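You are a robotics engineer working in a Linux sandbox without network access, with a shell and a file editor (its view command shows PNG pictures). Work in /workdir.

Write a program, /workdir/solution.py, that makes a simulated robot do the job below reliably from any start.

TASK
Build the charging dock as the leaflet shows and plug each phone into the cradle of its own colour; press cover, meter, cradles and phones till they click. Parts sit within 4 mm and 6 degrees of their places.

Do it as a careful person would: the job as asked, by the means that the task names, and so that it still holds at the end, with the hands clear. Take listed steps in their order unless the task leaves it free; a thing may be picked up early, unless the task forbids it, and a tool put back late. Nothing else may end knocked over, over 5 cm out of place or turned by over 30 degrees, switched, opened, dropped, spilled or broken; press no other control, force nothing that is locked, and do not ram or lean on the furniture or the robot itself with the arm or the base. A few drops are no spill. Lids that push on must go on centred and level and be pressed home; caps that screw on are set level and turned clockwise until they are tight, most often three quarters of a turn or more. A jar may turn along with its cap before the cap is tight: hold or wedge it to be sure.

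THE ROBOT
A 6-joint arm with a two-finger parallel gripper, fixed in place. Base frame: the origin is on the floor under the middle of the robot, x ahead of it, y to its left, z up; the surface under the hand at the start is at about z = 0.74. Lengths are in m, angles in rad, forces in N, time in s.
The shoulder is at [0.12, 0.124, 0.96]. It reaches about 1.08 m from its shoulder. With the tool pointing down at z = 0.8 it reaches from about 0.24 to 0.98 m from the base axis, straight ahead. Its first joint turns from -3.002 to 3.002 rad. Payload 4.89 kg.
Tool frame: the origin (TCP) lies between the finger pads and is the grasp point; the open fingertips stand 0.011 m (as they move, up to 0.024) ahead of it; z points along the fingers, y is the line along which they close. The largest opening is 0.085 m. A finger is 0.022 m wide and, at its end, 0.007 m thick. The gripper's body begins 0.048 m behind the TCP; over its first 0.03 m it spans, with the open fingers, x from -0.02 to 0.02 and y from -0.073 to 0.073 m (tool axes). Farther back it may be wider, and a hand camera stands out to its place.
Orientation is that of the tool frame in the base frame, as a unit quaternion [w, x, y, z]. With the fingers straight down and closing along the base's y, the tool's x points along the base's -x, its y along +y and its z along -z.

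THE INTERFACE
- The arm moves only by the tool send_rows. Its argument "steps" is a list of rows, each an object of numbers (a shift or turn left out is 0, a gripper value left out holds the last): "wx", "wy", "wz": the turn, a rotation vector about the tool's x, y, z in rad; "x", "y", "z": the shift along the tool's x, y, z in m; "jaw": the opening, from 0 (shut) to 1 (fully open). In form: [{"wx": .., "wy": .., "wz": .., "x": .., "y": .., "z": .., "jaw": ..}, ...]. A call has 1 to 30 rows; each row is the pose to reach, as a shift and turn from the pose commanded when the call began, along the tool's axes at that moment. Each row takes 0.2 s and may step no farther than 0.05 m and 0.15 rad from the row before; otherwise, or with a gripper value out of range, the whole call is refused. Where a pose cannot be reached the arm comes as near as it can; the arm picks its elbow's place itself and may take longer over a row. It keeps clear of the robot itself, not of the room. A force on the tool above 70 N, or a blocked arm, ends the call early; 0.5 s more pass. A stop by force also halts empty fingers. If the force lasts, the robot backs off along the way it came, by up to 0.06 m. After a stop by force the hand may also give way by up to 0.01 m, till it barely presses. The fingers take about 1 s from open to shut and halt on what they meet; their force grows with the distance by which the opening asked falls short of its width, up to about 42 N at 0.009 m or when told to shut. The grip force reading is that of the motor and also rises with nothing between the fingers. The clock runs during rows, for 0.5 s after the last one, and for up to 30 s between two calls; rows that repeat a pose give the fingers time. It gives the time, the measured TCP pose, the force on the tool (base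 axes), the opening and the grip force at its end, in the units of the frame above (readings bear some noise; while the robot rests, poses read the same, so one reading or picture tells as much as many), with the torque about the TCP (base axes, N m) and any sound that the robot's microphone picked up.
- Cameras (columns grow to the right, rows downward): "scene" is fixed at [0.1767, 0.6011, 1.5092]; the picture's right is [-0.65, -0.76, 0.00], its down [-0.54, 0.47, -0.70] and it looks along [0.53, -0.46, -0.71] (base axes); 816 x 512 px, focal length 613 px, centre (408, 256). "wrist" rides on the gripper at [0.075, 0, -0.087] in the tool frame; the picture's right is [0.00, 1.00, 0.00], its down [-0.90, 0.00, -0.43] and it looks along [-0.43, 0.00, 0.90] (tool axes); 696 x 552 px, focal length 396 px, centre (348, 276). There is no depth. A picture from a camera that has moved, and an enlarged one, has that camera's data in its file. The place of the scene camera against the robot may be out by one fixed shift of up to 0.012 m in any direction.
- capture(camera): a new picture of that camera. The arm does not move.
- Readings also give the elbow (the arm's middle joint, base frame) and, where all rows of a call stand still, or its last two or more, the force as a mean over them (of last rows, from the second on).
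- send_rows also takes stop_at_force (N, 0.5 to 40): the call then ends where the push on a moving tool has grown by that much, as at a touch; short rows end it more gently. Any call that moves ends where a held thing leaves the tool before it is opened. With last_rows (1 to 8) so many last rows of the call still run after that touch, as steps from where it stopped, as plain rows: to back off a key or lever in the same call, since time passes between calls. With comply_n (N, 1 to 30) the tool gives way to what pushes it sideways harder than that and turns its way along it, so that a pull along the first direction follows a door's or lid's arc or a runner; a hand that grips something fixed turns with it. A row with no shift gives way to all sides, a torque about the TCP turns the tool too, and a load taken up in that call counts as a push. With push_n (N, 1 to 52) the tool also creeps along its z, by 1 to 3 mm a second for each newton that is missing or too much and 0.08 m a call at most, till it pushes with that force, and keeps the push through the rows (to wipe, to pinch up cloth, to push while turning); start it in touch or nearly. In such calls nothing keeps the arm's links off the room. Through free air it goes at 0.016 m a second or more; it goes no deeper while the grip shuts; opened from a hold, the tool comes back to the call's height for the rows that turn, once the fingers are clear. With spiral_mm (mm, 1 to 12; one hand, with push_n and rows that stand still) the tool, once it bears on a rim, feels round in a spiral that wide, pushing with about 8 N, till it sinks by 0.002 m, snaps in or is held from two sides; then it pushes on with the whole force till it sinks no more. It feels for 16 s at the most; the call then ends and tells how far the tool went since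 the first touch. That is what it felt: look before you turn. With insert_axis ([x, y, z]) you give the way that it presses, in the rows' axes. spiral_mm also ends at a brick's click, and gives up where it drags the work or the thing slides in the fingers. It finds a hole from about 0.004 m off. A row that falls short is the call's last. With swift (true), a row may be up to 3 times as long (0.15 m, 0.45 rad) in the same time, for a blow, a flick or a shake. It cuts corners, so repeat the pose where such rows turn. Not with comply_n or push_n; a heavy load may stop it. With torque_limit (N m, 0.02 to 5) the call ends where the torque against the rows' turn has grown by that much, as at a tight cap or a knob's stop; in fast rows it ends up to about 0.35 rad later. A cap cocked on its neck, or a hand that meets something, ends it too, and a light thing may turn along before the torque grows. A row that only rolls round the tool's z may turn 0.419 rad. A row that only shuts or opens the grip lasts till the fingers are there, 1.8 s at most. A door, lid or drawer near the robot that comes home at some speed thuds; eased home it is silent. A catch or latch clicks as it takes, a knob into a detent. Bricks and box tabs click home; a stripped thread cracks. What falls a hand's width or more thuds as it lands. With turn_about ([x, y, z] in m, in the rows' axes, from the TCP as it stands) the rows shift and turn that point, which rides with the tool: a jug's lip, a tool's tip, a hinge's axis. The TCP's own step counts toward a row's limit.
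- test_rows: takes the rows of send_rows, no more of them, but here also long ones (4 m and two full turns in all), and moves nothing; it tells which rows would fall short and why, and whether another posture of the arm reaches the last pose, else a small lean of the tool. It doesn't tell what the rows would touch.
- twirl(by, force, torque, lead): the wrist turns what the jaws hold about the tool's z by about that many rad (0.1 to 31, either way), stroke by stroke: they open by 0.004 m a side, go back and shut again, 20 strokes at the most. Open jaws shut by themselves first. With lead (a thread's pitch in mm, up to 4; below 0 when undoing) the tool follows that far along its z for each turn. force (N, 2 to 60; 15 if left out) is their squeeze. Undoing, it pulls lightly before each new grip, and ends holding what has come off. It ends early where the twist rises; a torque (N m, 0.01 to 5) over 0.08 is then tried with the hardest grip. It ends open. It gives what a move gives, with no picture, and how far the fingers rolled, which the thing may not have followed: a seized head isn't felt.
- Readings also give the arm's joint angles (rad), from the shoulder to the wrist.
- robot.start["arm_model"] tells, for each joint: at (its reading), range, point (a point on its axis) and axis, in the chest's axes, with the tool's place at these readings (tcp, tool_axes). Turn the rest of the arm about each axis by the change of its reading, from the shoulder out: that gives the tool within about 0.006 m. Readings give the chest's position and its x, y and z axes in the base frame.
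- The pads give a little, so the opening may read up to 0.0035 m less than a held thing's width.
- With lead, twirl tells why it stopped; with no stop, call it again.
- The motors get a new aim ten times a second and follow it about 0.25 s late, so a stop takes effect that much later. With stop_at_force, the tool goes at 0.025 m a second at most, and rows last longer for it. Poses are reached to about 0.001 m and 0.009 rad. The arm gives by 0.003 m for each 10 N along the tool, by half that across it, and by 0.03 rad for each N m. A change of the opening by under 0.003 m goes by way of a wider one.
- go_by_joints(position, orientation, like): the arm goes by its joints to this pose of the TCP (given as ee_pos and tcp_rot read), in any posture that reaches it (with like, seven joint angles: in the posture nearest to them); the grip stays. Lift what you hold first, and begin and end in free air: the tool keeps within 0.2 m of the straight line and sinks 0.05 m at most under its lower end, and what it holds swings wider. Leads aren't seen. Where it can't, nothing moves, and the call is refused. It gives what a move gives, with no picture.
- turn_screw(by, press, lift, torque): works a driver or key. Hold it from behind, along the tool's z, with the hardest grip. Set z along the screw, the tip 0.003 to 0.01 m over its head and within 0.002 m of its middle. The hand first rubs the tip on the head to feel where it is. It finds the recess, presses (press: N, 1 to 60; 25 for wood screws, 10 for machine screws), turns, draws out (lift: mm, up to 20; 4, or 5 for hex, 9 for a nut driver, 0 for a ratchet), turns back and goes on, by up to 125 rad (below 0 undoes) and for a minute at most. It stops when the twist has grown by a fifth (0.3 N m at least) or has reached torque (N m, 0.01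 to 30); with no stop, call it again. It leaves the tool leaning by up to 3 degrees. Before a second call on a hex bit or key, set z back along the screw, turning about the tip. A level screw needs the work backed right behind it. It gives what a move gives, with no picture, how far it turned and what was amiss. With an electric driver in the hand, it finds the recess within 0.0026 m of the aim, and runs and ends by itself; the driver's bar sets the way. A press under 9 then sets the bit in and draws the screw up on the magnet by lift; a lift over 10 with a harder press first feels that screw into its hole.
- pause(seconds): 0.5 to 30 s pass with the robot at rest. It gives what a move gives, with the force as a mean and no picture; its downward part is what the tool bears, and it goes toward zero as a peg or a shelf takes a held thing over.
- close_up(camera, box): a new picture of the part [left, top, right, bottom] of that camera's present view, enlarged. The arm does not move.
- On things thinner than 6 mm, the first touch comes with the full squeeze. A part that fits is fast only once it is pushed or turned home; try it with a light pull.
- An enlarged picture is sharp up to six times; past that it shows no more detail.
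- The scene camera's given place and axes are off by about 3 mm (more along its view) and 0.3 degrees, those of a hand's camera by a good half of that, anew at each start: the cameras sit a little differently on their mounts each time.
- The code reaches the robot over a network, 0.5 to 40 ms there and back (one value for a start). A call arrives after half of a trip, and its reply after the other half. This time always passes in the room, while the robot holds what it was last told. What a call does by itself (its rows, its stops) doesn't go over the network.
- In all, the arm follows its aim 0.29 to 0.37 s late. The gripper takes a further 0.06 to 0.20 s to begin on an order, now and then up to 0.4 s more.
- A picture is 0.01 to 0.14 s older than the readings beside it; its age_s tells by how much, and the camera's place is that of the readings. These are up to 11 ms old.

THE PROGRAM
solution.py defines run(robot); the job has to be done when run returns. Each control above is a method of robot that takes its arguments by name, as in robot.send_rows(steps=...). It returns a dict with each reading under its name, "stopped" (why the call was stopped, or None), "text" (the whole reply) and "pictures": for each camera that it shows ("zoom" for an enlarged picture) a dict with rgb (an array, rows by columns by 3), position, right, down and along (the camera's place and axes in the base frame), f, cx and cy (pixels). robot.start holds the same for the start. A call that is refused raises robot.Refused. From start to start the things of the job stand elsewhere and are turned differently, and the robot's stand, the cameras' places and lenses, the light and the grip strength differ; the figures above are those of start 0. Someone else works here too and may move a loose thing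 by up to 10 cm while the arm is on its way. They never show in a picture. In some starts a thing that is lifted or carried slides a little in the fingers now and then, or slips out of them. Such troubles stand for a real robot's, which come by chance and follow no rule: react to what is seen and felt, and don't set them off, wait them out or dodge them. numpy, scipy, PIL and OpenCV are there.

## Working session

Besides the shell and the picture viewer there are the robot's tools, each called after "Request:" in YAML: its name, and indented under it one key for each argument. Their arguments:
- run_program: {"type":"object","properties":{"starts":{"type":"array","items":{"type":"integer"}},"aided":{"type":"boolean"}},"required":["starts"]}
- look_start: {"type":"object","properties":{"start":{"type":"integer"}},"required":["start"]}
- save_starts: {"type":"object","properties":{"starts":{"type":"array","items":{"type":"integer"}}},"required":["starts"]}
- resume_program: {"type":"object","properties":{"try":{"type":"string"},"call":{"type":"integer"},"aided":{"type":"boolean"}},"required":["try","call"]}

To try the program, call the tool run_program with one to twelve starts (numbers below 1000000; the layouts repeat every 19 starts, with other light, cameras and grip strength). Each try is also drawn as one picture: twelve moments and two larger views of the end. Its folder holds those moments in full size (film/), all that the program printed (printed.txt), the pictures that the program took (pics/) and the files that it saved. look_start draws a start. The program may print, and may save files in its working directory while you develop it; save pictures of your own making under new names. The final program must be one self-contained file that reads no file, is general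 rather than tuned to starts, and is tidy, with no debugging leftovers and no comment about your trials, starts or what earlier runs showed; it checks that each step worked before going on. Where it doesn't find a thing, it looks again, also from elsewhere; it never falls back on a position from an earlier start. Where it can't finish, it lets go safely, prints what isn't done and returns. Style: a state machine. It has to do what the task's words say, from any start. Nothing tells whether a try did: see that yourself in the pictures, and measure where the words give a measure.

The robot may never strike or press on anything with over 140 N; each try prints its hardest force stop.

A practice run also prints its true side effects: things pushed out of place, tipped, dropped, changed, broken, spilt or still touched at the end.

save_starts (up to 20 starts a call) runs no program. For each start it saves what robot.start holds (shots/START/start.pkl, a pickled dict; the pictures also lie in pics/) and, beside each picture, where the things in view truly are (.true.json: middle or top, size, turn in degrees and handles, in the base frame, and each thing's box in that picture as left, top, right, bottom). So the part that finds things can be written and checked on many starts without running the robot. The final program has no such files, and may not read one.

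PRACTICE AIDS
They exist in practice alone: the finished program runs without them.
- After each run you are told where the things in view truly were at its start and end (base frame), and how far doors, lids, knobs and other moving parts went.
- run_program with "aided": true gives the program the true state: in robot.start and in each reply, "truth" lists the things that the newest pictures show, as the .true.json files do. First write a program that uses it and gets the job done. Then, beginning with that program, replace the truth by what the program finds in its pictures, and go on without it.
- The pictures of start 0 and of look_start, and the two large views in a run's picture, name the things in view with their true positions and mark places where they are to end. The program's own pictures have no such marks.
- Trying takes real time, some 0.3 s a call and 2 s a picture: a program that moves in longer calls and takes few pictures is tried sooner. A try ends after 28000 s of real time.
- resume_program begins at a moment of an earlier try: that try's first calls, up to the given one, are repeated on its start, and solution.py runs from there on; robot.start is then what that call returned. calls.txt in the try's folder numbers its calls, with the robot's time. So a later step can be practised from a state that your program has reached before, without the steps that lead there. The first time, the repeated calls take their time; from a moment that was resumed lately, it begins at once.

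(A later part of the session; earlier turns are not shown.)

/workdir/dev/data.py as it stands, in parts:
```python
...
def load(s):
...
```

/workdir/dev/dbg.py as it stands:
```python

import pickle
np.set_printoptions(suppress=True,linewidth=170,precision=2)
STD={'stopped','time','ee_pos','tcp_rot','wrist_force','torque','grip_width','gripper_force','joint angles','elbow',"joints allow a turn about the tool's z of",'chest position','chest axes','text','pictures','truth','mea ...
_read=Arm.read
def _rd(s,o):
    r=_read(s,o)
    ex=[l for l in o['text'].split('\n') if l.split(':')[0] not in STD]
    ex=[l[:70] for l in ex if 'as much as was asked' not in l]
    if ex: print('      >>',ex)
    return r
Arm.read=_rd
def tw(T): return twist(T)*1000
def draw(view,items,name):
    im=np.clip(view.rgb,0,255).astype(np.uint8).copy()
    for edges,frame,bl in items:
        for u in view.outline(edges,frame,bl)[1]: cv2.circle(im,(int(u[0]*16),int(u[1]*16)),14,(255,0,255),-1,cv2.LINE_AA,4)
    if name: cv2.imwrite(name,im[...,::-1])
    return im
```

Request:
run_program:
  starts: [5]

```text
start 5: the program ran to its end; ended at 141 s after 108 calls; force stops 0; side effects: none; picture: runs/018_start5/film.png
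truly, at the start (base frame, m): dock base middle [0.59, 0.095, 0.753], turned -90.0 degrees; power module middle [0.715, 0.031, 0.756], turned -101.0 degrees; divider middle [0.596, -0.213, 0.787], turned 22.0 degrees; divider middle [0.628, -0.201, 0.787], turned 22.0 degrees; divider middle [0.658, -0.189, 0.787], turned 22.0 degrees; divider middle [0.688, -0.177, 0.787], turned 22.0 degrees; divider middle [0.715, -0.166, 0.787], turned 22.0 degrees; divider middle [0.745, -0.155, 0.787], turned 22.0 degrees; module cover middle [0.758, -0.043, 0.756], turned 111.0 degrees; current meter middle [0.789, 0.177, 0.75], turned -30.0 degrees; red cradle middle [0.392, 0.157, 0.754], turned 47.0 degrees; red mended phone middle [0.581, 0.375, 0.821], turned 171.0 degrees; yellow cradle middle [0.758, 0.417, 0.756], turned -76.0 degrees; yellow mended phone middle [0.66, 0.363, 0.822], turned 171.0 degrees; green cradle middle [0.705, 0.144, 0.756], turned 24.0 degrees; green mended phone middle [0.502, 0.387, 0.821], turned 171.0 degrees
truly, at the end (base frame, m): dock base middle [0.59, 0.095, 0.753], turned -90.0 degrees; power module middle [0.715, 0.031, 0.756], turned -101.0 degrees; divider middle [0.596, -0.213, 0.787], turned 22.0 degrees; divider middle [0.628, -0.201, 0.787], turned 22.0 degrees; divider middle [0.658, -0.189, 0.787], turned 22.0 degrees; divider middle [0.688, -0.177, 0.787], turned 22.0 degrees; divider middle [0.715, -0.166, 0.787], turned 22.0 degrees; divider middle [0.745, -0.155, 0.787], turned 22.0 degrees; module cover middle [0.758, -0.043, 0.756], turned 111.0 degrees; current meter middle [0.789, 0.177, 0.75], turned -30.0 degrees; red cradle middle [0.392, 0.157, 0.754], turned 47.0 degrees; red mended phone middle [0.581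, 0.375, 0.821], turned 171.0 degrees; yellow cradle middle [0.758, 0.417, 0.756], turned -76.0 degrees; yellow mended phone middle [0.66, 0.363, 0.822], turned 171.0 degrees; green cradle middle [0.705, 0.144, 0.756], turned 24.0 degrees; green mended phone middle [0.502, 0.387, 0.821], turned 171.0 degrees
```

```bash
cd /workdir/dev && python - <<'EOF'
import pickle,glob,numpy as np
np.set_printoptions(suppress=True,linewidth=170,precision=1)
L=pickle.load(open(sorted(glob.glob('../runs/*/jit.pkl'))[-1],'rb'))
for m in ('keep','centre'):
    for dz in (1.5,4.5,6,5):
        A=np.array([l[2:] for l in L if l[0]==m and l[1]==dz]); print(m,dz,'lat',np.hypot(A[:,0],A[:,1]),'rot',np.linalg.norm(A[:,3:6],axis=1).round())
for l in L[48:64]: print(l[0],l[1],np.array(l[2:]))
EOF
```

```text
keep 1.5 lat [1.4 0.2 0.  0.2 0.1 0.9 0.1 0.4 0.3 1.1 0.4 1.3 0.9 0.  0.3 0.1 0.1 0.8 0.4 0.8 1.3 1.  0.1 0.1] rot [6. 2. 0. 0. 3. 0. 0. 0. 0. 0. 0. 0. 0. 0. 0. 0. 2. 0. 0. 0. 0. 0. 0. 0.]
keep 4.5 lat [0.3 1.2 1.1 0.4 1.  1.5 0.1 1.  0.2 1.  1.2 1.2] rot [2. 2. 0. 0. 0. 0. 0. 0. 2. 2. 0. 0.]
keep 6 lat [0.2 1.4 0.1 1.5 1.2 0.1] rot [0. 2. 0. 0. 0. 0.]
keep 5 lat [0.6 0.1 0.1 0.4 1.  0.3] rot [0. 2. 0. 0. 0. 0.]
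centre 1.5 lat [1.1 0.2 0.3 0.1 0.1 0.1 0.8 0.7 1.7 1.3 0.9 1.7 1.  1.  0.9 0.2 1.4 1.  0.9 1.1 0.4 0.1 1.  0.2] rot [0. 0. 0. 0. 2. 0. 2. 0. 2. 0. 0. 0. 3. 0. 0. 0. 2. 0. 0. 0. 2. 2. 0. 0.]
centre 4.5 lat [0.7 0.2 0.7 0.9 1.  0.9 0.1 1.  0.8 0.5 1.3 0.8] rot [0. 0. 2. 0. 0. 0. 3. 3. 0. 0. 0. 0.]
centre 6 lat [0.8 0.3 0.9 0.9 1.2 0.1] rot [0. 2. 0. 3. 0. 0.]
centre 5 lat [0.8 0.3 0.6 1.3 0.2 0.9] rot [0. 2. 0. 3. 0. 0.]
centre 1.5 [-0.4 -1.  -0.9  0.   0.   0.   0.   0.  -0.4 -1.   0.1]
centre 1.5 [-0.1 -0.2 -2.1  0.   0.   0.   0.   0.  -0.1 -0.2 -0.5]
centre 1.5 [-0.2  0.2 -1.   0.   0.   0.   0.   0.  -0.2  0.2  0. ]
centre 1.5 [ 0.  -0.1 -2.   0.   0.   0.   0.   0.   0.  -0.1 -0.5]
centre 4.5 [-0.4 -0.6 -2.6  0.   0.   0.   0.   0.  -0.4 -0.6  1.4]
centre 4.5 [ 0.1 -0.2 -4.8  0.   0.   0.   0.   0.   0.1 -0.2  1.1]
centre 6 [ 0.7 -0.4 -5.9  0.   0.   0.   0.   0.   0.7 -0.4  1.2]
centre 5 [-0.7  0.4 -5.8  0.   0.   0.   0.   0.  -0.7  0.4  0.4]
centre 1.5 [ 0.  -0.1 -1.  -0.   2.  -0.   0.   0.   0.  -0.1  1.3]
centre 1.5 [-0.1  0.  -2.2  0.   0.   0.   0.   0.  -0.1  0.   0.6]
centre 1.5 [-0.6  0.5 -0.9  0.  -2.   0.   0.   0.  -0.6  0.5  1.2]
centre 1.5 [-0.5 -0.5 -1.8  0.   0.   0.   0.   0.  -0.5 -0.5  0.9]
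centre 4.5 [ 0.1 -0.7 -5.3 -0.   2.  -0.   0.   0.   0.1 -0.7  0.1]
centre 4.5 [ 0.6 -0.7 -4.   0.   0.   0.   0.   0.   0.6 -0.7  0.6]
centre 6 [ 0.3  0.  -6.1  0.  -2.   0.   0.   0.   0.3  0.   0.5]
centre 5 [-0.3 -0.1 -4.9 -0.   2.  -0.   0.   0.  -0.3 -0.1  0.6]
```

```bash
cd /workdir && ls && ls dev dev/src runs && cat dev/mk.sh && cat dev/src/10_geometry.py dev/src/20_shapes.py
```

```text
__pycache__
dev
pics
runs
shots
solution.py
start0
dev:
col.py
core.py
data.py
dbg.py
exp1.py
exp2.py
exp3.py
exp4.py
exp5.py
exp6.py
exp7.py
expbase.py
fitlib.py
geo.py
geo2.py
gr.py
grip.pkl
leaf.py
mk.sh
mont.py
mot.py
src
views0.pkl

dev/src:
10_geometry.py
20_shapes.py
30_vision.py
40_arm.py

runs:
002_start0
003_start0
004_start0
005_start0
006_start17
007_start17
008_start17
009_start13
010_start5
011_start5
012_start5
013_start13
013_start5
014_start13
015_start11
015_start4
016_start19
016_start20
016_start21
016_start22
016_start23
016_start24
016_start25
016_start26
016_start27
016_start28
017_start29
017_start30
017_start31
017_start32
017_start33
017_start34
017_start35
017_start36
017_start37
018_start5
cd /workdir/dev; cat src/*.py > core.py; cat core.py dbg.py "$@" > ../solution.py; python -m py_compile ../solution.py
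"""Builds the charging dock and plugs in the phones.

Every part is found with the wrist camera, gripped, measured again in the hand,
lined up over its seat, felt in and pressed home.  Lengths are in metres.
"""
import itertools
import math
from dataclasses import dataclass, field

import cv2
import numpy as np
from scipy.ndimage import gaussian_filter1d, uniform_filter1d
from scipy.spatial.transform import Rotation

MM = 1e-3
DEG = math.pi / 180
UP = np.array([0.0, 0.0, 1.0])


# ---------------------------------------------------------------- geometry

def pose(shift=(0, 0, 0), turn=(0, 0, 0)):
    """A 4x4 pose from a shift and a rotation vector."""
    T = np.eye(4)
    T[:3, :3] = cv2.Rodrigues(np.array(turn, float))[0]
    T[:3, 3] = shift
    return T


def upright(x, y, z, yaw):
    return pose((x, y, z), (0, 0, yaw))


def inverse(T):
    out = np.eye(4)
    out[:3, :3] = T[:3, :3].T
    out[:3, 3] = -T[:3, :3].T @ T[:3, 3]
    return out


def apply(T, points):
    return np.asarray(points, float) @ T[:3, :3].T + T[:3, 3]


def shifted(T, shift):
    """The pose moved along the base axes."""
    out = T.copy()
    out[:3, 3] += shift
    return out


def rotvec(T):
    return Rotation.from_matrix(T[:3, :3]).as_rotvec()


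def twist(T):
    return np.concatenate([T[:3, 3], rotvec(T)])


def yaw_of(T):
    return math.atan2(T[1, 0], T[0, 0])


def wrap(angle):
    return (angle + math.pi) % (2 * math.pi) - math.pi


def unit(v):
    return v / np.linalg.norm(v, axis=-1, keepdims=True)


class Box:
    """An oriented box, given by a frame and two opposite corners in it."""

    def __init__(self, frame, low, high):
        low, high = np.array(low, float), np.array(high, float)
        self.frame = frame @ pose((low + high) / 2)
        self.back = inverse(self.frame)
        self.half = np.abs(high - low) / 2

    def distance(self, points):
        q = np.abs(apply(self.back, points)) - self.half
        return np.linalg.norm(np.maximum(q, 0), axis=-1) + np.minimum(q.max(-1), 0)

    def hides(self, eye, points):
        """Which of the points lie behind the box as seen from the eye."""
        start = apply(self.back, eye)
        ray = apply(self.back, points) - start + 1e-12
        a, b = (-self.half - start) / ray, (self.half - start) / ray
        enter, leave = np.minimum(a, b).max(-1), np.maximum(a, b).min(-1)
        return (enter < leave) & (enter < 0.995) & (leave > 0)

    def surface(self, spacing):
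        axes = [np.linspace(-h, h, max(2, math.ceil(2 * h / spacing) + 1)) for h in self.half]
        grid = np.stack(np.meshgrid(*axes), -1).reshape(-1, 3)
        return apply(self.frame, grid[(np.abs(grid) > self.half - 1e-9).any(1)])


# ---------------------------------------------------------------- the parts

class Edges:
    """Points on the straight edges of a thing, with the faces that meet there."""

    def __init__(self, *groups):
        lines = [line for group in groups for line in group]
        points, tangents, faces, owners = [], [], [], []
        for k, (a, b, normals) in enumerate(lines):
            a, b = np.array(a, float), np.array(b, float)
            count = int(np.clip(np.linalg.norm(b - a) / 3.0, 3, 20))
            points.append(np.linspace(a, b, count) * MM)
            tangents.append(np.tile(unit(b - a), (count, 1)))
            faces.append(np.tile(np.array(normals, float), (count, 1, 1)))
            owners.append(np.full(count, k))
        self.points, self.tangents = np.vstack(points), np.vstack(tangents)
        self.faces, self.line = np.vstack(faces), np.concatenate(owners)


def rectangle(x, y, width, length, z=0.0, trim=1.0, on_sides=False):
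    """The four sides of a level rectangle (mm), on a top face or at the foot of the walls."""
    lines = []
    for sign in (1, -1):
        u, v = width / 2, length / 2
        for a, b, wall in (((x - u + trim, y + sign * v, z), (x + u - trim, y + sign * v, z), (0, sign, 0)),
                           ((x + sign * u, y - v + trim, z), (x + sign * u, y + v - trim, z), (sign, 0, 0))):
            lines.append((a, b, (wall, wall) if on_sides else (UP, UP)))
    return lines


def block(width, length, height, trim, x=0.0):
    return rectangle(x, 0, width, length, 0, trim) + rectangle(x, 0, width, length, -height, trim, True)


def plate(thickness, width, height, trim):
    """The edges of an upright plate with rounded corners (mm)."""
    lines = []
    for side in (1, -1):
        x, v, face = side * thickness / 2, width / 2, (side, 0, 0)
        lines.append(((x, trim - v, 0), (x, v - trim, 0), (face, UP)))
        lines.append(((x, trim - v, -height), (x, v - trim, -height), (face, face)))
        for end in (1, -1):
            lines.append(((x, end * v, -trim), (x, end * v, trim - height), (face, (0, end, 0))))
    return lines


@dataclass
class Kind:
    """A kind of thing.  Its frame lies in the middle of its top face; its front is at -y."""
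    name: str
    size: tuple
    edges: Edges

    def __post_init__(self):
        self.size = np.array(self.size) * MM
        self.height = self.size[2]

    def box(self, frame, margin=0.0):
        u, v = self.size[:2] / 2 + margin
        return Box(frame, (-u, -v, -self.height), (u, v, margin))


COLOURS = ("red", "yellow", "green", "blue", "purple")
BAY_X = [-119 + 42 * i for i in range(5)]
SLOT_X = [-140 + 42 * i for i in range(6)]
MODULE_X = 118
TAB_Y = -50.5

DOCK = Kind("dock", (305, 116, 22), Edges(
    rectangle(0, 0, 305, 116, trim=9), rectangle(MODULE_X, 0, 41, 57),
    *[rectangle(x, 0, 22.8, 84.8) for x in BAY_X],
    *[rectangle(x, TAB_Y, 22, 9, 0.45) for x in BAY_X],
    *[rectangle(x, 0, 4.9, 70.9) for x in SLOT_X]))
MODULE = Kind("power module", (40, 56, 28), Edges(
    rectangle(0, 0, 40, 56, -0.7, 4), rectangle(0, 0, 40, 56, -27.3, 4, True), rectangle(0, -16.1, 28.9, 9.4, 0.1)))
COVER = Kind("cover", (48, 64, 28), Edges(
    block(48, 64, 28, 6), rectangle(0, 0, 31, 45), rectangle(0, -27.2, 30, 5, 0.6)))
METER = Kind("meter", (30, 44, 16), Edges(
    rectangle(0, 0, 29.8, 43.4, -0.7, 4), rectangle(0, 0, 29.8, 43.4, -15.3, 4, True),
    rectangle(0, 6.15, 23.7, 22, 0.3), rectangle(0, 10.85, 19.6, 4.3, 0.3), rectangle(0, 1.7, 19.6, 4.4, 0.3)))
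CRADLE = Kind("cradle", (22, 84, 28), Edges(block(22, 84, 28, 3), rectangle(0, 0, 10, 73.6)))
DIVIDER = Kind("divider", (4, 70, 80), Edges(plate(4, 70, 80, 9)))
PHONE = Kind("phone", (8, 72, 148), Edges(plate(7, 72, 148, 11)))
```

```bash
cd /workdir && cat dev/src/30_vision.py dev/src/40_arm.py
```

```text
# ---------------------------------------------------------------- seeing

CAMERA_LEAN = math.atan2(75, 157)
MOUNT = pose((0.07508, 0, -0.08724), (0, -CAMERA_LEAN, 0)) @ pose(turn=(0, 0, math.pi / 2))


def fingertip(opening):
    """How far the fingertips stand ahead of the TCP: they swing on an arc."""
    return min(0.024, math.sqrt(0.05715 ** 2 - (opening / 2 - 0.0049) ** 2) - 0.0320)


def hand_boxes(tool, opening):
    """The gripper with its camera, fingers first."""
    tip, pad = fingertip(opening), opening / 2
    boxes = []
    for s in (1, -1):
        boxes += [Box(tool, (-0.011, s * pad, tip - 0.007), (0.011, s * (pad + 0.007), tip)),
                  Box(tool, (-0.011, s * pad, tip - 0.042), (0.011, s * (pad + 0.014), tip - 0.007)),
                  Box(tool, (-0.018, s * pad, tip - 0.060), (0.018, s * (pad + 0.031), tip - 0.041)),
                  Box(tool, (-0.018, s * 0.010, tip - 0.078), (0.018, s * (0.054 + 0.45 * pad), tip - 0.060))]
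    return boxes + [Box(tool, (-0.020, -0.068, -0.095), (0.020, 0.068, -0.054)),
                    Box(tool, (-0.038, -0.038, -0.200), (0.038, 0.038, -0.090)),
                    Box(tool, (-0.054, -0.019, -0.120), (-0.030, 0.019, -0.078)),
                    Box(tool, (0.060, -0.014, -0.120), (0.097, 0.014, -0.078))]


class View:
    """A picture with the place of its camera."""

    def __init__(self, picture, camera, blinds=()):
        self.rgb = picture["rgb"].astype(np.float32)
        self.focal = picture["f"]
        self.centre = np.array([picture["cx"], picture["cy"]]) - 0.5
        self.camera = camera
        self.blinds = list(blinds)

    @property
    def eye(self):
        return self.camera[:3, 3]

    def project(self, points):
        local = apply(inverse(self.camera), points)
        return self.centre + self.focal * local[..., :2] / np.maximum(local[..., 2:], 1e-3)

    def on_plane(self, pixels, z):
        """Where the rays through the pixels meet the level plane at height z."""
        flat = (np.asarray(pixels, float) - self.centre) / self.focal
        rays = np.concatenate([flat, np.ones_like(flat[..., :1])], -1) @ self.camera[:3, :3].T
        return self.eye + rays * ((z - self.eye[2]) / np.minimum(rays[..., 2:], -1e-3))

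    def shows(self, points, blinds=(), border=4):
        pixels = self.project(points)
        seen = ((pixels > border) & (pixels < np.array(self.rgb.shape[1::-1]) - border)).all(-1)
        for box in (*self.blinds, *blinds):
            seen &= ~box.hides(self.eye, points)
        return seen

    def sample(self, pixels, image=None):
        pixels = np.asarray(pixels, np.float32)
        grid = pixels.reshape(len(pixels), -1, 2)
        values = cv2.remap(self.rgb if image is None else image, grid, None, cv2.INTER_LINEAR,
                           borderMode=cv2.BORDER_REPLICATE)
        return values.reshape(pixels.shape[:-1] + values.shape[2:])

    def outline(self, edges, frame, blinds=()):
        """The visible edge points: their indices, pixels and normals in the picture."""
        sight = unit(apply(inverse(frame), self.eye) - edges.points)
        points = apply(frame, edges.points)
        facing = np.einsum("nfk,nk->nf", edges.faces, sight).max(1) > 0.03
        index = np.flatnonzero(facing & self.shows(points, blinds))
        pixels = self.project(points[index])
        along = unit(self.project(points[index] + 1e-4 * edges.tangents[index] @ frame[:3, :3].T) - pixels)
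        return index, pixels, along[:, ::-1] * (-1, 1)

    def find_edges(self, pixels, normals, lines, reach):
        """For each point, the offset along its normal to the picture's edge, and that edge's strength."""
        steps = np.arange(-reach - 3, reach + 3.1, 0.5)
        grid = pixels[:, None] + steps[:, None] * normals[:, None]
        along = normals[:, None, ::-1] * (1, -1)
        profile = sum(self.sample(grid + k * along) for k in (-2, -1, 0, 1, 2)) / 5
        level = gaussian_filter1d(profile.mean(2), 4, axis=1) + 60
        slope = np.linalg.norm(gaussian_filter1d(profile, 1.5, axis=1, order=1), axis=2)
        merit = np.sqrt(slope / level)
        for line in np.unique(lines):
            merit[lines == line] += uniform_filter1d(merit[lines == line], 5, axis=0)
        peak = (slope >= np.roll(slope, 1, 1)) & (slope >= np.roll(slope, -1, 1)) & (np.abs(steps) <= reach)
        merit *= peak * np.exp(-0.5 * (steps / reach) ** 2)
        rows, best = np.arange(len(pixels)), np.clip(merit.argmax(1), 1, len(steps) - 2)
        before, top, after = (slope[rows, best + k] for k in (-1, 0, 1))
        offset = steps[best] + 0.25 * (before - after) / np.minimum(before - 2 * top + after, -1e-6)
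        return offset, peak[rows, best] * top / level[rows, best]


@dataclass
class Fit:
    frame: np.ndarray
    support: float = 0.0
    seen: float = 0.0
    mount: np.ndarray = field(default_factory=lambda: np.eye(4))


def fit_edges(views, edges, guess, slack, reach=3 * MM, blinds=(), mount_slack=0.0):
    """Moves a thing's pose till its edges lie on those in the pictures.

    slack tells how far the guess is trusted (three shifts, three turns, in the thing's axes).
    With mount_slack the camera's seat on the hand is fitted as well and the views are corrected.
    """
    stiffness = 1 / np.concatenate([slack, np.repeat([mount_slack + 1e-9, mount_slack + 1e-9], 3)]) ** 2
    fit = Fit(guess)
    for share in (1, 0.7, 0.45, 0.3, 0.2, 0.1, 0, 0):
        rows, misses, weights, widths = [], [], [], []
        for view in views:
            index, pixels, normals = view.outline(edges, fit.frame, blinds)
            if len(index) < 5:
                continue
            to_camera = inverse(view.camera) @ fit.frame
            local = apply(to_camera, edges.points[index])
            width = max(2.5, share * reach * view.focal / np.median(local[:, 2]))
            offset, strength = view.find_edges(pixels, normals, edges.line[index], width)
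            depthwise = -(normals * local[:, :2]).sum(1) / local[:, 2]
            pull = np.column_stack([normals, depthwise]) * view.focal / local[:, 2:]
            own = pull @ to_camera[:3, :3]
            rows.append(np.hstack([own, np.cross(edges.points[index], own), -pull, -np.cross(local, pull)]))
            misses.append(offset)
            weights.append(np.clip((strength - 0.004) / 0.012, 0, 1))
            widths.append(np.full(len(index), width))
        if not rows:
            return Fit(guess)
        J, miss, weight, width = np.vstack(rows), *map(np.concatenate, (misses, weights, widths))
        drift = np.concatenate([twist(inverse(guess) @ fit.frame), twist(fit.mount)])
        step = np.zeros(12)
        for softness in (1, 0.5, 0.25, 0.2):
            w = weight / (1 + ((miss - J @ step) / (softness * width)) ** 2) ** 2 / (0.5 * width) ** 2
            step = np.linalg.solve((J.T * w) @ J + np.diag(stiffness), (J.T * w) @ miss - stiffness * drift)
        fit.frame = fit.frame @ pose(step[:3], step[3:6])
        if mount_slack:
            fit.mount = fit.mount @ pose(step[6:9], step[9:])
            for view in views:
                view.camera = view.camera @ pose(step[6:9], step[9:])
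        fit.support = float(np.mean(weight * (np.abs(miss - J @ step) < 1.3)))
        fit.seen = len(miss) / len(edges.points) / len(views)
    return fit


# ---------------------------------------------------------------- moving

HAND_DOWN = np.diag([-1.0, 1.0, -1.0, 1.0])
FULL_OPENING = 0.085
SHORTFALL = "out of reach, approached as far as the arm can"


def hand_pose(position, yaw, pitch=0.0):
    """Fingers down; at yaw 0 the camera is on the robot's side.  Pitch turns the camera's gaze downward."""
    return upright(*position, yaw) @ HAND_DOWN @ pose(turn=(0, pitch, 0))


def split_turn(tool):
    """The hand's orientation as a yaw and a lean about a level axis."""
    x, y, z, w = Rotation.from_matrix((tool @ HAND_DOWN)[:3, :3]).as_quat()
    yaw = wrap(2 * math.atan2(z, w))
    return yaw, rotvec(tool @ HAND_DOWN @ pose(turn=(0, 0, -yaw)))


class Kinematics:
    """Closed-form reach of the arm in its elbow-up posture."""
    WRIST_LIMIT = 2.95

    def __init__(self, start):
        model = start["arm_model"]
        points, across = np.array(model["point"]), np.array(model["axis"][1])
        flat = points - np.outer((points - points[0]) @ across, across)
        self.origin = points[0] + start["chest position"]
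        self.upper, self.fore = np.linalg.norm(flat[3] - flat[1]), np.linalg.norm(flat[4] - flat[3])
        self.knuckle = np.linalg.norm(np.cross(points[6] - points[5], model["axis"][6]))
        self.sideways = (points[5] - points[0]) @ across
        self.hand = np.linalg.norm(np.cross(np.array(model["tcp"]) - points[5], model["axis"][5]))

    def solve(self, tool):
        """The first joint, the elbow's bend (negative beyond reach) and the last joint."""
        wrist = tool[:3, 3] - self.hand * tool[:3, 2] - self.origin
        first = math.atan2(wrist[1], wrist[0]) - math.asin(min(1, self.sideways / math.hypot(*wrist[:2])))
        across = np.array([-math.sin(first), math.cos(first), 0])
        knuckle = unit(np.cross(tool[:3, 2], across))
        span = wrist - self.knuckle * knuckle - self.sideways * across
        cosine = (span @ span - self.upper ** 2 - self.fore ** 2) / (2 * self.upper * self.fore)
        bend = math.acos(max(cosine, -1)) if cosine <= 1 else 1 - cosine
        return first, bend, math.atan2(knuckle @ tool[:3, 1], -knuckle @ tool[:3, 0])

    def reaches(self, tool, bend=0.2):
        _, elbow, last = self.solve(tool)
        return bend < elbow < 2.7 and abs(last) < self.WRIST_LIMIT


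class Arm:
    """Sends the hand to poses in the base frame and takes pictures with its camera."""

    def __init__(self, robot):
        self.robot = robot
        self.kinematics = Kinematics(robot.start)
        self.mount = MOUNT
        self.camera_offsets = []
        self.sounds = []
        self.read(robot.start)
        self.aim = self.tool

    def read(self, reply):
        self.reply = reply
        w, x, y, z = reply["tcp_rot"]
        self.tool = pose(reply["ee_pos"], Rotation.from_quat([x, y, z, w]).as_rotvec())
        self.opening = reply["grip_width"]
        self.force = np.array(reply.get("mean force", reply["wrist_force"]))
        self.halted = bool(reply["stopped"]) or SHORTFALL in reply
        return reply

    def send(self, poses, opening=None, **options):
        """Runs through the poses; True if nothing ended the move early."""
        while poses:
            batch, poses = poses[:30], poses[30:]
            rows = [dict(zip(("x", "y", "z", "wx", "wy", "wz"), map(float, twist(inverse(self.aim) @ T))))
                    for T in batch]
            if opening is not None:
                for row in rows:
                    row["jaw"] = float(np.clip(opening / FULL_OPENING, 0, 1))
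            self.read(self.robot.send_rows(steps=rows, **options))
            self.aim = self.tool if self.halted else batch[-1]
            if self.halted:
                return False
        return True

    def line(self, start, goal, stride=0.04, turn=0.13):
        """Poses from start to goal; the wrist turns the way that its joint allows."""
        (yaw_a, lean_a), (yaw_b, lean_b) = split_turn(start), split_turn(goal)
        (first_a, _, last_a), (first_b, _, last_b) = self.kinematics.solve(start), self.kinematics.solve(goal)
        swing = (first_b - last_b) - (first_a - last_a)
        swing += wrap(yaw_b - yaw_a - swing)
        shift = goal[:3, 3] - start[:3, 3]
        angle = math.hypot(swing, np.linalg.norm(lean_b - lean_a))
        count = max(1, math.ceil(max(np.linalg.norm(shift) / stride, angle / turn)))
        return [pose(start[:3, 3] + s * shift, lean_a + s * (lean_b - lean_a))
                @ pose(turn=(0, 0, yaw_a + s * swing)) @ HAND_DOWN for s in np.arange(1, count + 1) / count]

    def move(self, *goals, opening=None, stride=0.04, rest=0, **options):
        poses = []
        for goal in goals:
            poses += self.line(poses[-1] if poses else self.aim, goal, stride)
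        return self.send(poses + poses[-1:] * rest, opening, **options)

    def set_opening(self, opening):
        self.send([self.aim], opening)

    def look(self, points=None):
        """A wrist picture, enlarged to the part of the view that holds the points."""
        if points is None:
            picture = self.robot.capture(camera="wrist")["pictures"]["wrist"]
        else:
            whole = View(self.robot.start["pictures"]["wrist"], self.tool @ self.mount)
            size = np.array(whole.rgb.shape[1::-1], float)
            pixels = whole.project(points)
            low, high = np.clip(pixels.min(0), 0, size), np.clip(pixels.max(0), 0, size)
            span = size * np.clip(((high - low) / size).max(), 1 / 5, 1)
            corner = np.clip((low + high - span) / 2, 0, size - span)
            box = [int(v) for v in (*corner, *(corner + span))]
            picture = self.robot.close_up(camera="wrist", box=box)["pictures"]["zoom"]
        # The camera's stated axes have more digits than the tool's, but a fixed offset against them.
        stated = stated_camera(picture)
        nominal = self.tool @ MOUNT
        self.camera_offsets.append(np.concatenate([stated[:3, 3] - nominal[:3, 3], rotvec(stated @ inverse(nominal))]))
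        offset = np.mean(self.camera_offsets, axis=0)
        camera = pose(turn=-offset[3:]) @ stated
        camera[:3, 3] = (stated[:3, 3] - offset[:3] + nominal[:3, 3]) / 2
        self.tool = camera @ inverse(MOUNT)
        return View(picture, self.tool @ self.mount, hand_boxes(self.tool, self.opening)[:8])


def stated_camera(picture):
    axes = np.column_stack([picture["right"], picture["down"], picture["along"]])
    return pose(picture["position"], Rotation.from_matrix(axes).as_rotvec())
```

```bash
cd /workdir && cat dev/dbg.py dev/expbase.py dev/data.py dev/mont.py
```

```text
import pickle
np.set_printoptions(suppress=True,linewidth=170,precision=2)
STD={'stopped','time','ee_pos','tcp_rot','wrist_force','torque','grip_width','gripper_force','joint angles','elbow',"joints allow a turn about the tool's z of",'chest position','chest axes','text','pictures','truth','mean force'}
_read=Arm.read
def _rd(s,o):
    r=_read(s,o)
    ex=[l for l in o['text'].split('\n') if l.split(':')[0] not in STD]
    ex=[l[:70] for l in ex if 'as much as was asked' not in l]
    if ex: print('      >>',ex)
    return r
Arm.read=_rd
def tw(T): return twist(T)*1000
def draw(view,items,name):
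    im=np.clip(view.rgb,0,255).astype(np.uint8).copy()
    for edges,frame,bl in items:
        for u in view.outline(edges,frame,bl)[1]: cv2.circle(im,(int(u[0]*16),int(u[1]*16)),14,(255,0,255),-1,cv2.LINE_AA,4)
    if name: cv2.imwrite(name,im[...,::-1])
    return im

def truth_frame(robot,name,k=0):
    t=[t for t in robot.start['truth'] if t['name']==name][k]
    return upright(t['centre'][0],t['centre'][1],t['foot_top_z'][1],t['yaw']*DEG)
def look_pose(target,yaw,pitch,dist):
    T=hand_pose((0,0,0),yaw,pitch)
    return shifted(T,np.array(target)-apply(T@MOUNT,np.array([0,-0.12,1])*dist))
def corners(kind,frame,m=0.008): return kind.box(frame,m).surface(1)
def settle(a,goal,point,n=4):
    for k in range(n):
        e=apply(goal,point)-apply(a.tool,point); w=rotvec(goal@inverse(a.tool))
        if max(abs(e[:2]))<0.00055 and max(abs(w))<0.0052 and abs(e[2])<0.001: break
        T=pose(turn=w*(abs(w)>0.005))@a.aim; T[:3,3]=a.aim[:3,3]
        T=shifted(T,apply(a.aim,point)+e-apply(T,point))
        a.send([T])
def calibrate(robot,a):
    D=truth_frame(robot,'dock base'); views=[]
    for yaw,pitch in [(-1.6,0.2),(-0.3,-0.1),(0.5,0.35),(1.6,0.1),(2.6,0.0)]:
        a.move(look_pose(D[:3,3],yaw,pitch,0.29),rest=1); views.append(a.look(corners(DOCK,D)))
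    f=fit_edges(views,DOCK.edges,D,[.005]*3+[.03]*3,4*MM,mount_slack=0.003)
    a.mount=MOUNT@f.mount
    print('calib',tw(f.mount),f.support,f.seen,tw(f.frame))
    for v in views: print('   ',tw(inverse(f.frame)@fit_edges([v],DOCK.edges,f.frame,[.005]*3+[.03]*3,1*MM).frame))
    return f.frame
def pick(robot,a,kind,F,turn,depth,tag,refit=True,gap=0.012):
    yaw=wrap(yaw_of(F)+turn); w=kind.size[0] if abs(math.sin(turn))>.5 else kind.size[1]
    op=min(0.085,w+gap)
    a.move(shifted(a.aim,[0,0,max(0,0.98-a.aim[2,3])]),hand_pose([*F[:2,3],0.98],yaw),opening=0.085)
    if refit:
        a.move(look_pose(F[:3,3],yaw,0,0.2),rest=1); v=a.look(corners(kind,F))
        f=fit_edges([v],kind.edges,F,[.003,.003,.001,.02,.02,.03]); print(tag,'fit',tw(inverse(F)@f.frame),f.support,f.seen); F=f.frame
        draw(v,[(kind.edges,F,())],f'{tag}_pre.png')
    G=hand_pose(F[:3,3]+UP*(fingertip(w)-depth),wrap(yaw_of(F)+turn))
    a.move(shifted(G,UP*0.035),opening=op); a.move(G,stop_at_force=10); settle(a,G,[0,0,0])
    a.set_opening(0); a.send([a.aim]*2); print(tag,'grip',a.opening,a.reply['gripper_force'],a.force)
    H=inverse(a.tool)@F
    a.move(shifted(a.aim,UP*0.05),stride=0.015)
    return H
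def inhand(a,kind,H,tag):
    v=a.look(corners(kind,a.tool@H)); f=fit_edges([v],kind.edges,a.tool@H,[.003]*3+[.04]*3,4*MM)
    H2=inverse(a.tool)@f.frame
    print(tag,'inhand change',tw(inverse(H)@H2),'sup %.2f seen %.2f'%(f.support,f.seen),'in tool',H2[:3,3]*1000,split_turn(inverse(H2))[0]*1000,split_turn(inverse(H2))[1]*1000)
    draw(v,[(kind.edges,f.frame,())],f'{tag}_hand.png')
    return H2
def place(robot,a,kind,H,D,seat,sink,tag,offsets,press=30):
    foot=H@pose((0,0,-kind.height))
    def tool_for(up,dx=0,dy=0): return D@pose((seat[0]*MM+dx,dy,seat[1]*MM+up))@inverse(foot)
    hi=tool_for(0.015); top=max(0.93+kind.height,hi[2,3]+0.05)
    a.move(shifted(a.aim,[0,0,top-a.aim[2,3]]),shifted(hi,[0,0,top-hi[2,3]]),hi,rest=1)
    H=inhand(a,kind,H,tag); foot=H@pose((0,0,-kind.height))
    v=a.look(); f=fit_edges([v],DOCK.edges,D,[.003,.003,.001,.003,.003,.02],3*MM,[kind.box(a.tool@H,.002)])
    print(tag,'dock',tw(inverse(D)@f.frame),f.support,f.seen); D=f.frame
    draw(v,[(DOCK.edges,D,[kind.box(a.tool@H,.002)])],f'{tag}_dock.png')
    def where(): return tw(inverse(D@pose((seat[0]*MM,0,seat[1]*MM)))@a.tool@foot)
    for dx,dy in offsets:
        G=tool_for(0.003,dx*MM,dy*MM); a.move(G); settle(a,G,foot[:3,3]); w0=where()
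        a.move(shifted(a.aim,-UP*0.007),stride=0.001,stop_at_force=5)
        print(tag,(dx,dy),w0,'->',where(),a.force@D[:3,:3])
        if where()[2]<-2.5 and (dx,dy)==offsets[-1]: break
        if (dx,dy)==offsets[-1]:
            a.send([a.aim]*2,push_n=8,spiral_mm=2); print(tag,'spiral',where(),a.force@D[:3,:3]); a.aim=a.tool
        else: a.move(shifted(a.aim,UP*0.008))
    H2=inhand(a,kind,H,tag+'b')
    a.move(shifted(a.aim,-UP*(sink+5)*MM),stride=0.002,stop_at_force=4); print(tag,'down',where(),a.force@D[:3,:3],a.reply['time'])
    for k in range(press//2):
        a.send([shifted(a.aim,-UP*0.001)]*2); print(tag,'  press',where()[:3],a.force@D[:3,:3])
        if any(k not in STD for k in a.reply) or abs(a.force[2])>press: break
    a.move(shifted(a.aim,UP*(a.force[2]*0.0003+0.001))); print(tag,'relax',where(),a.force)
    for k in range(3):
        a.send([shifted(a.aim,UP*0.001)]*3); print(tag,'  pull',where()[:3],a.force@D[:3,:3])
        if a.force[2]<-2: break
    a.set_opening(min(.085,a.opening+0.008)); a.move(shifted(a.aim,UP*0.04))
    return D
import pickle,glob
from core import *
np.set_printoptions(suppress=True,linewidth=170,precision=2)
def load(s):
    d=pickle.load(open(glob.glob(f'/workdir/runs/*_start{s}/survey.pkl')[0],'rb'))
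    views=[View(v['pic'],v['tool']@MOUNT,hand_boxes(v['tool'],v['opening'])[:9]) for v in d['views']]
    T={}
    for tr in [d['start']['truth']]+[v['truth'] for v in d['views']]:
        for t in tr:
            F=upright(t['centre'][0],t['centre'][1],t['foot_top_z'][1],t['yaw']*DEG)
            L=T.setdefault(t['name'],[])
            if not any(np.linalg.norm(F[:3,3]-G[:3,3])<0.005 for G in L): L.append(F)
    return views,T,d['start']
import sys,pickle,numpy as np,cv2
def mont(ims,cols,path,scale=1.0):
    h=max(i.shape[0] for i in ims); w=max(i.shape[1] for i in ims)
    rows=(len(ims)+cols-1)//cols
    m=np.zeros((rows*h,cols*w,3),np.uint8)
    for k,im in enumerate(ims): m[k//cols*h:k//cols*h+im.shape[0],k%cols*w:k%cols*w+im.shape[1]]=im
    if scale!=1: m=cv2.resize(m,None,fx=scale,fy=scale,interpolation=cv2.INTER_AREA)
    cv2.imwrite(path,m[...,::-1])
```

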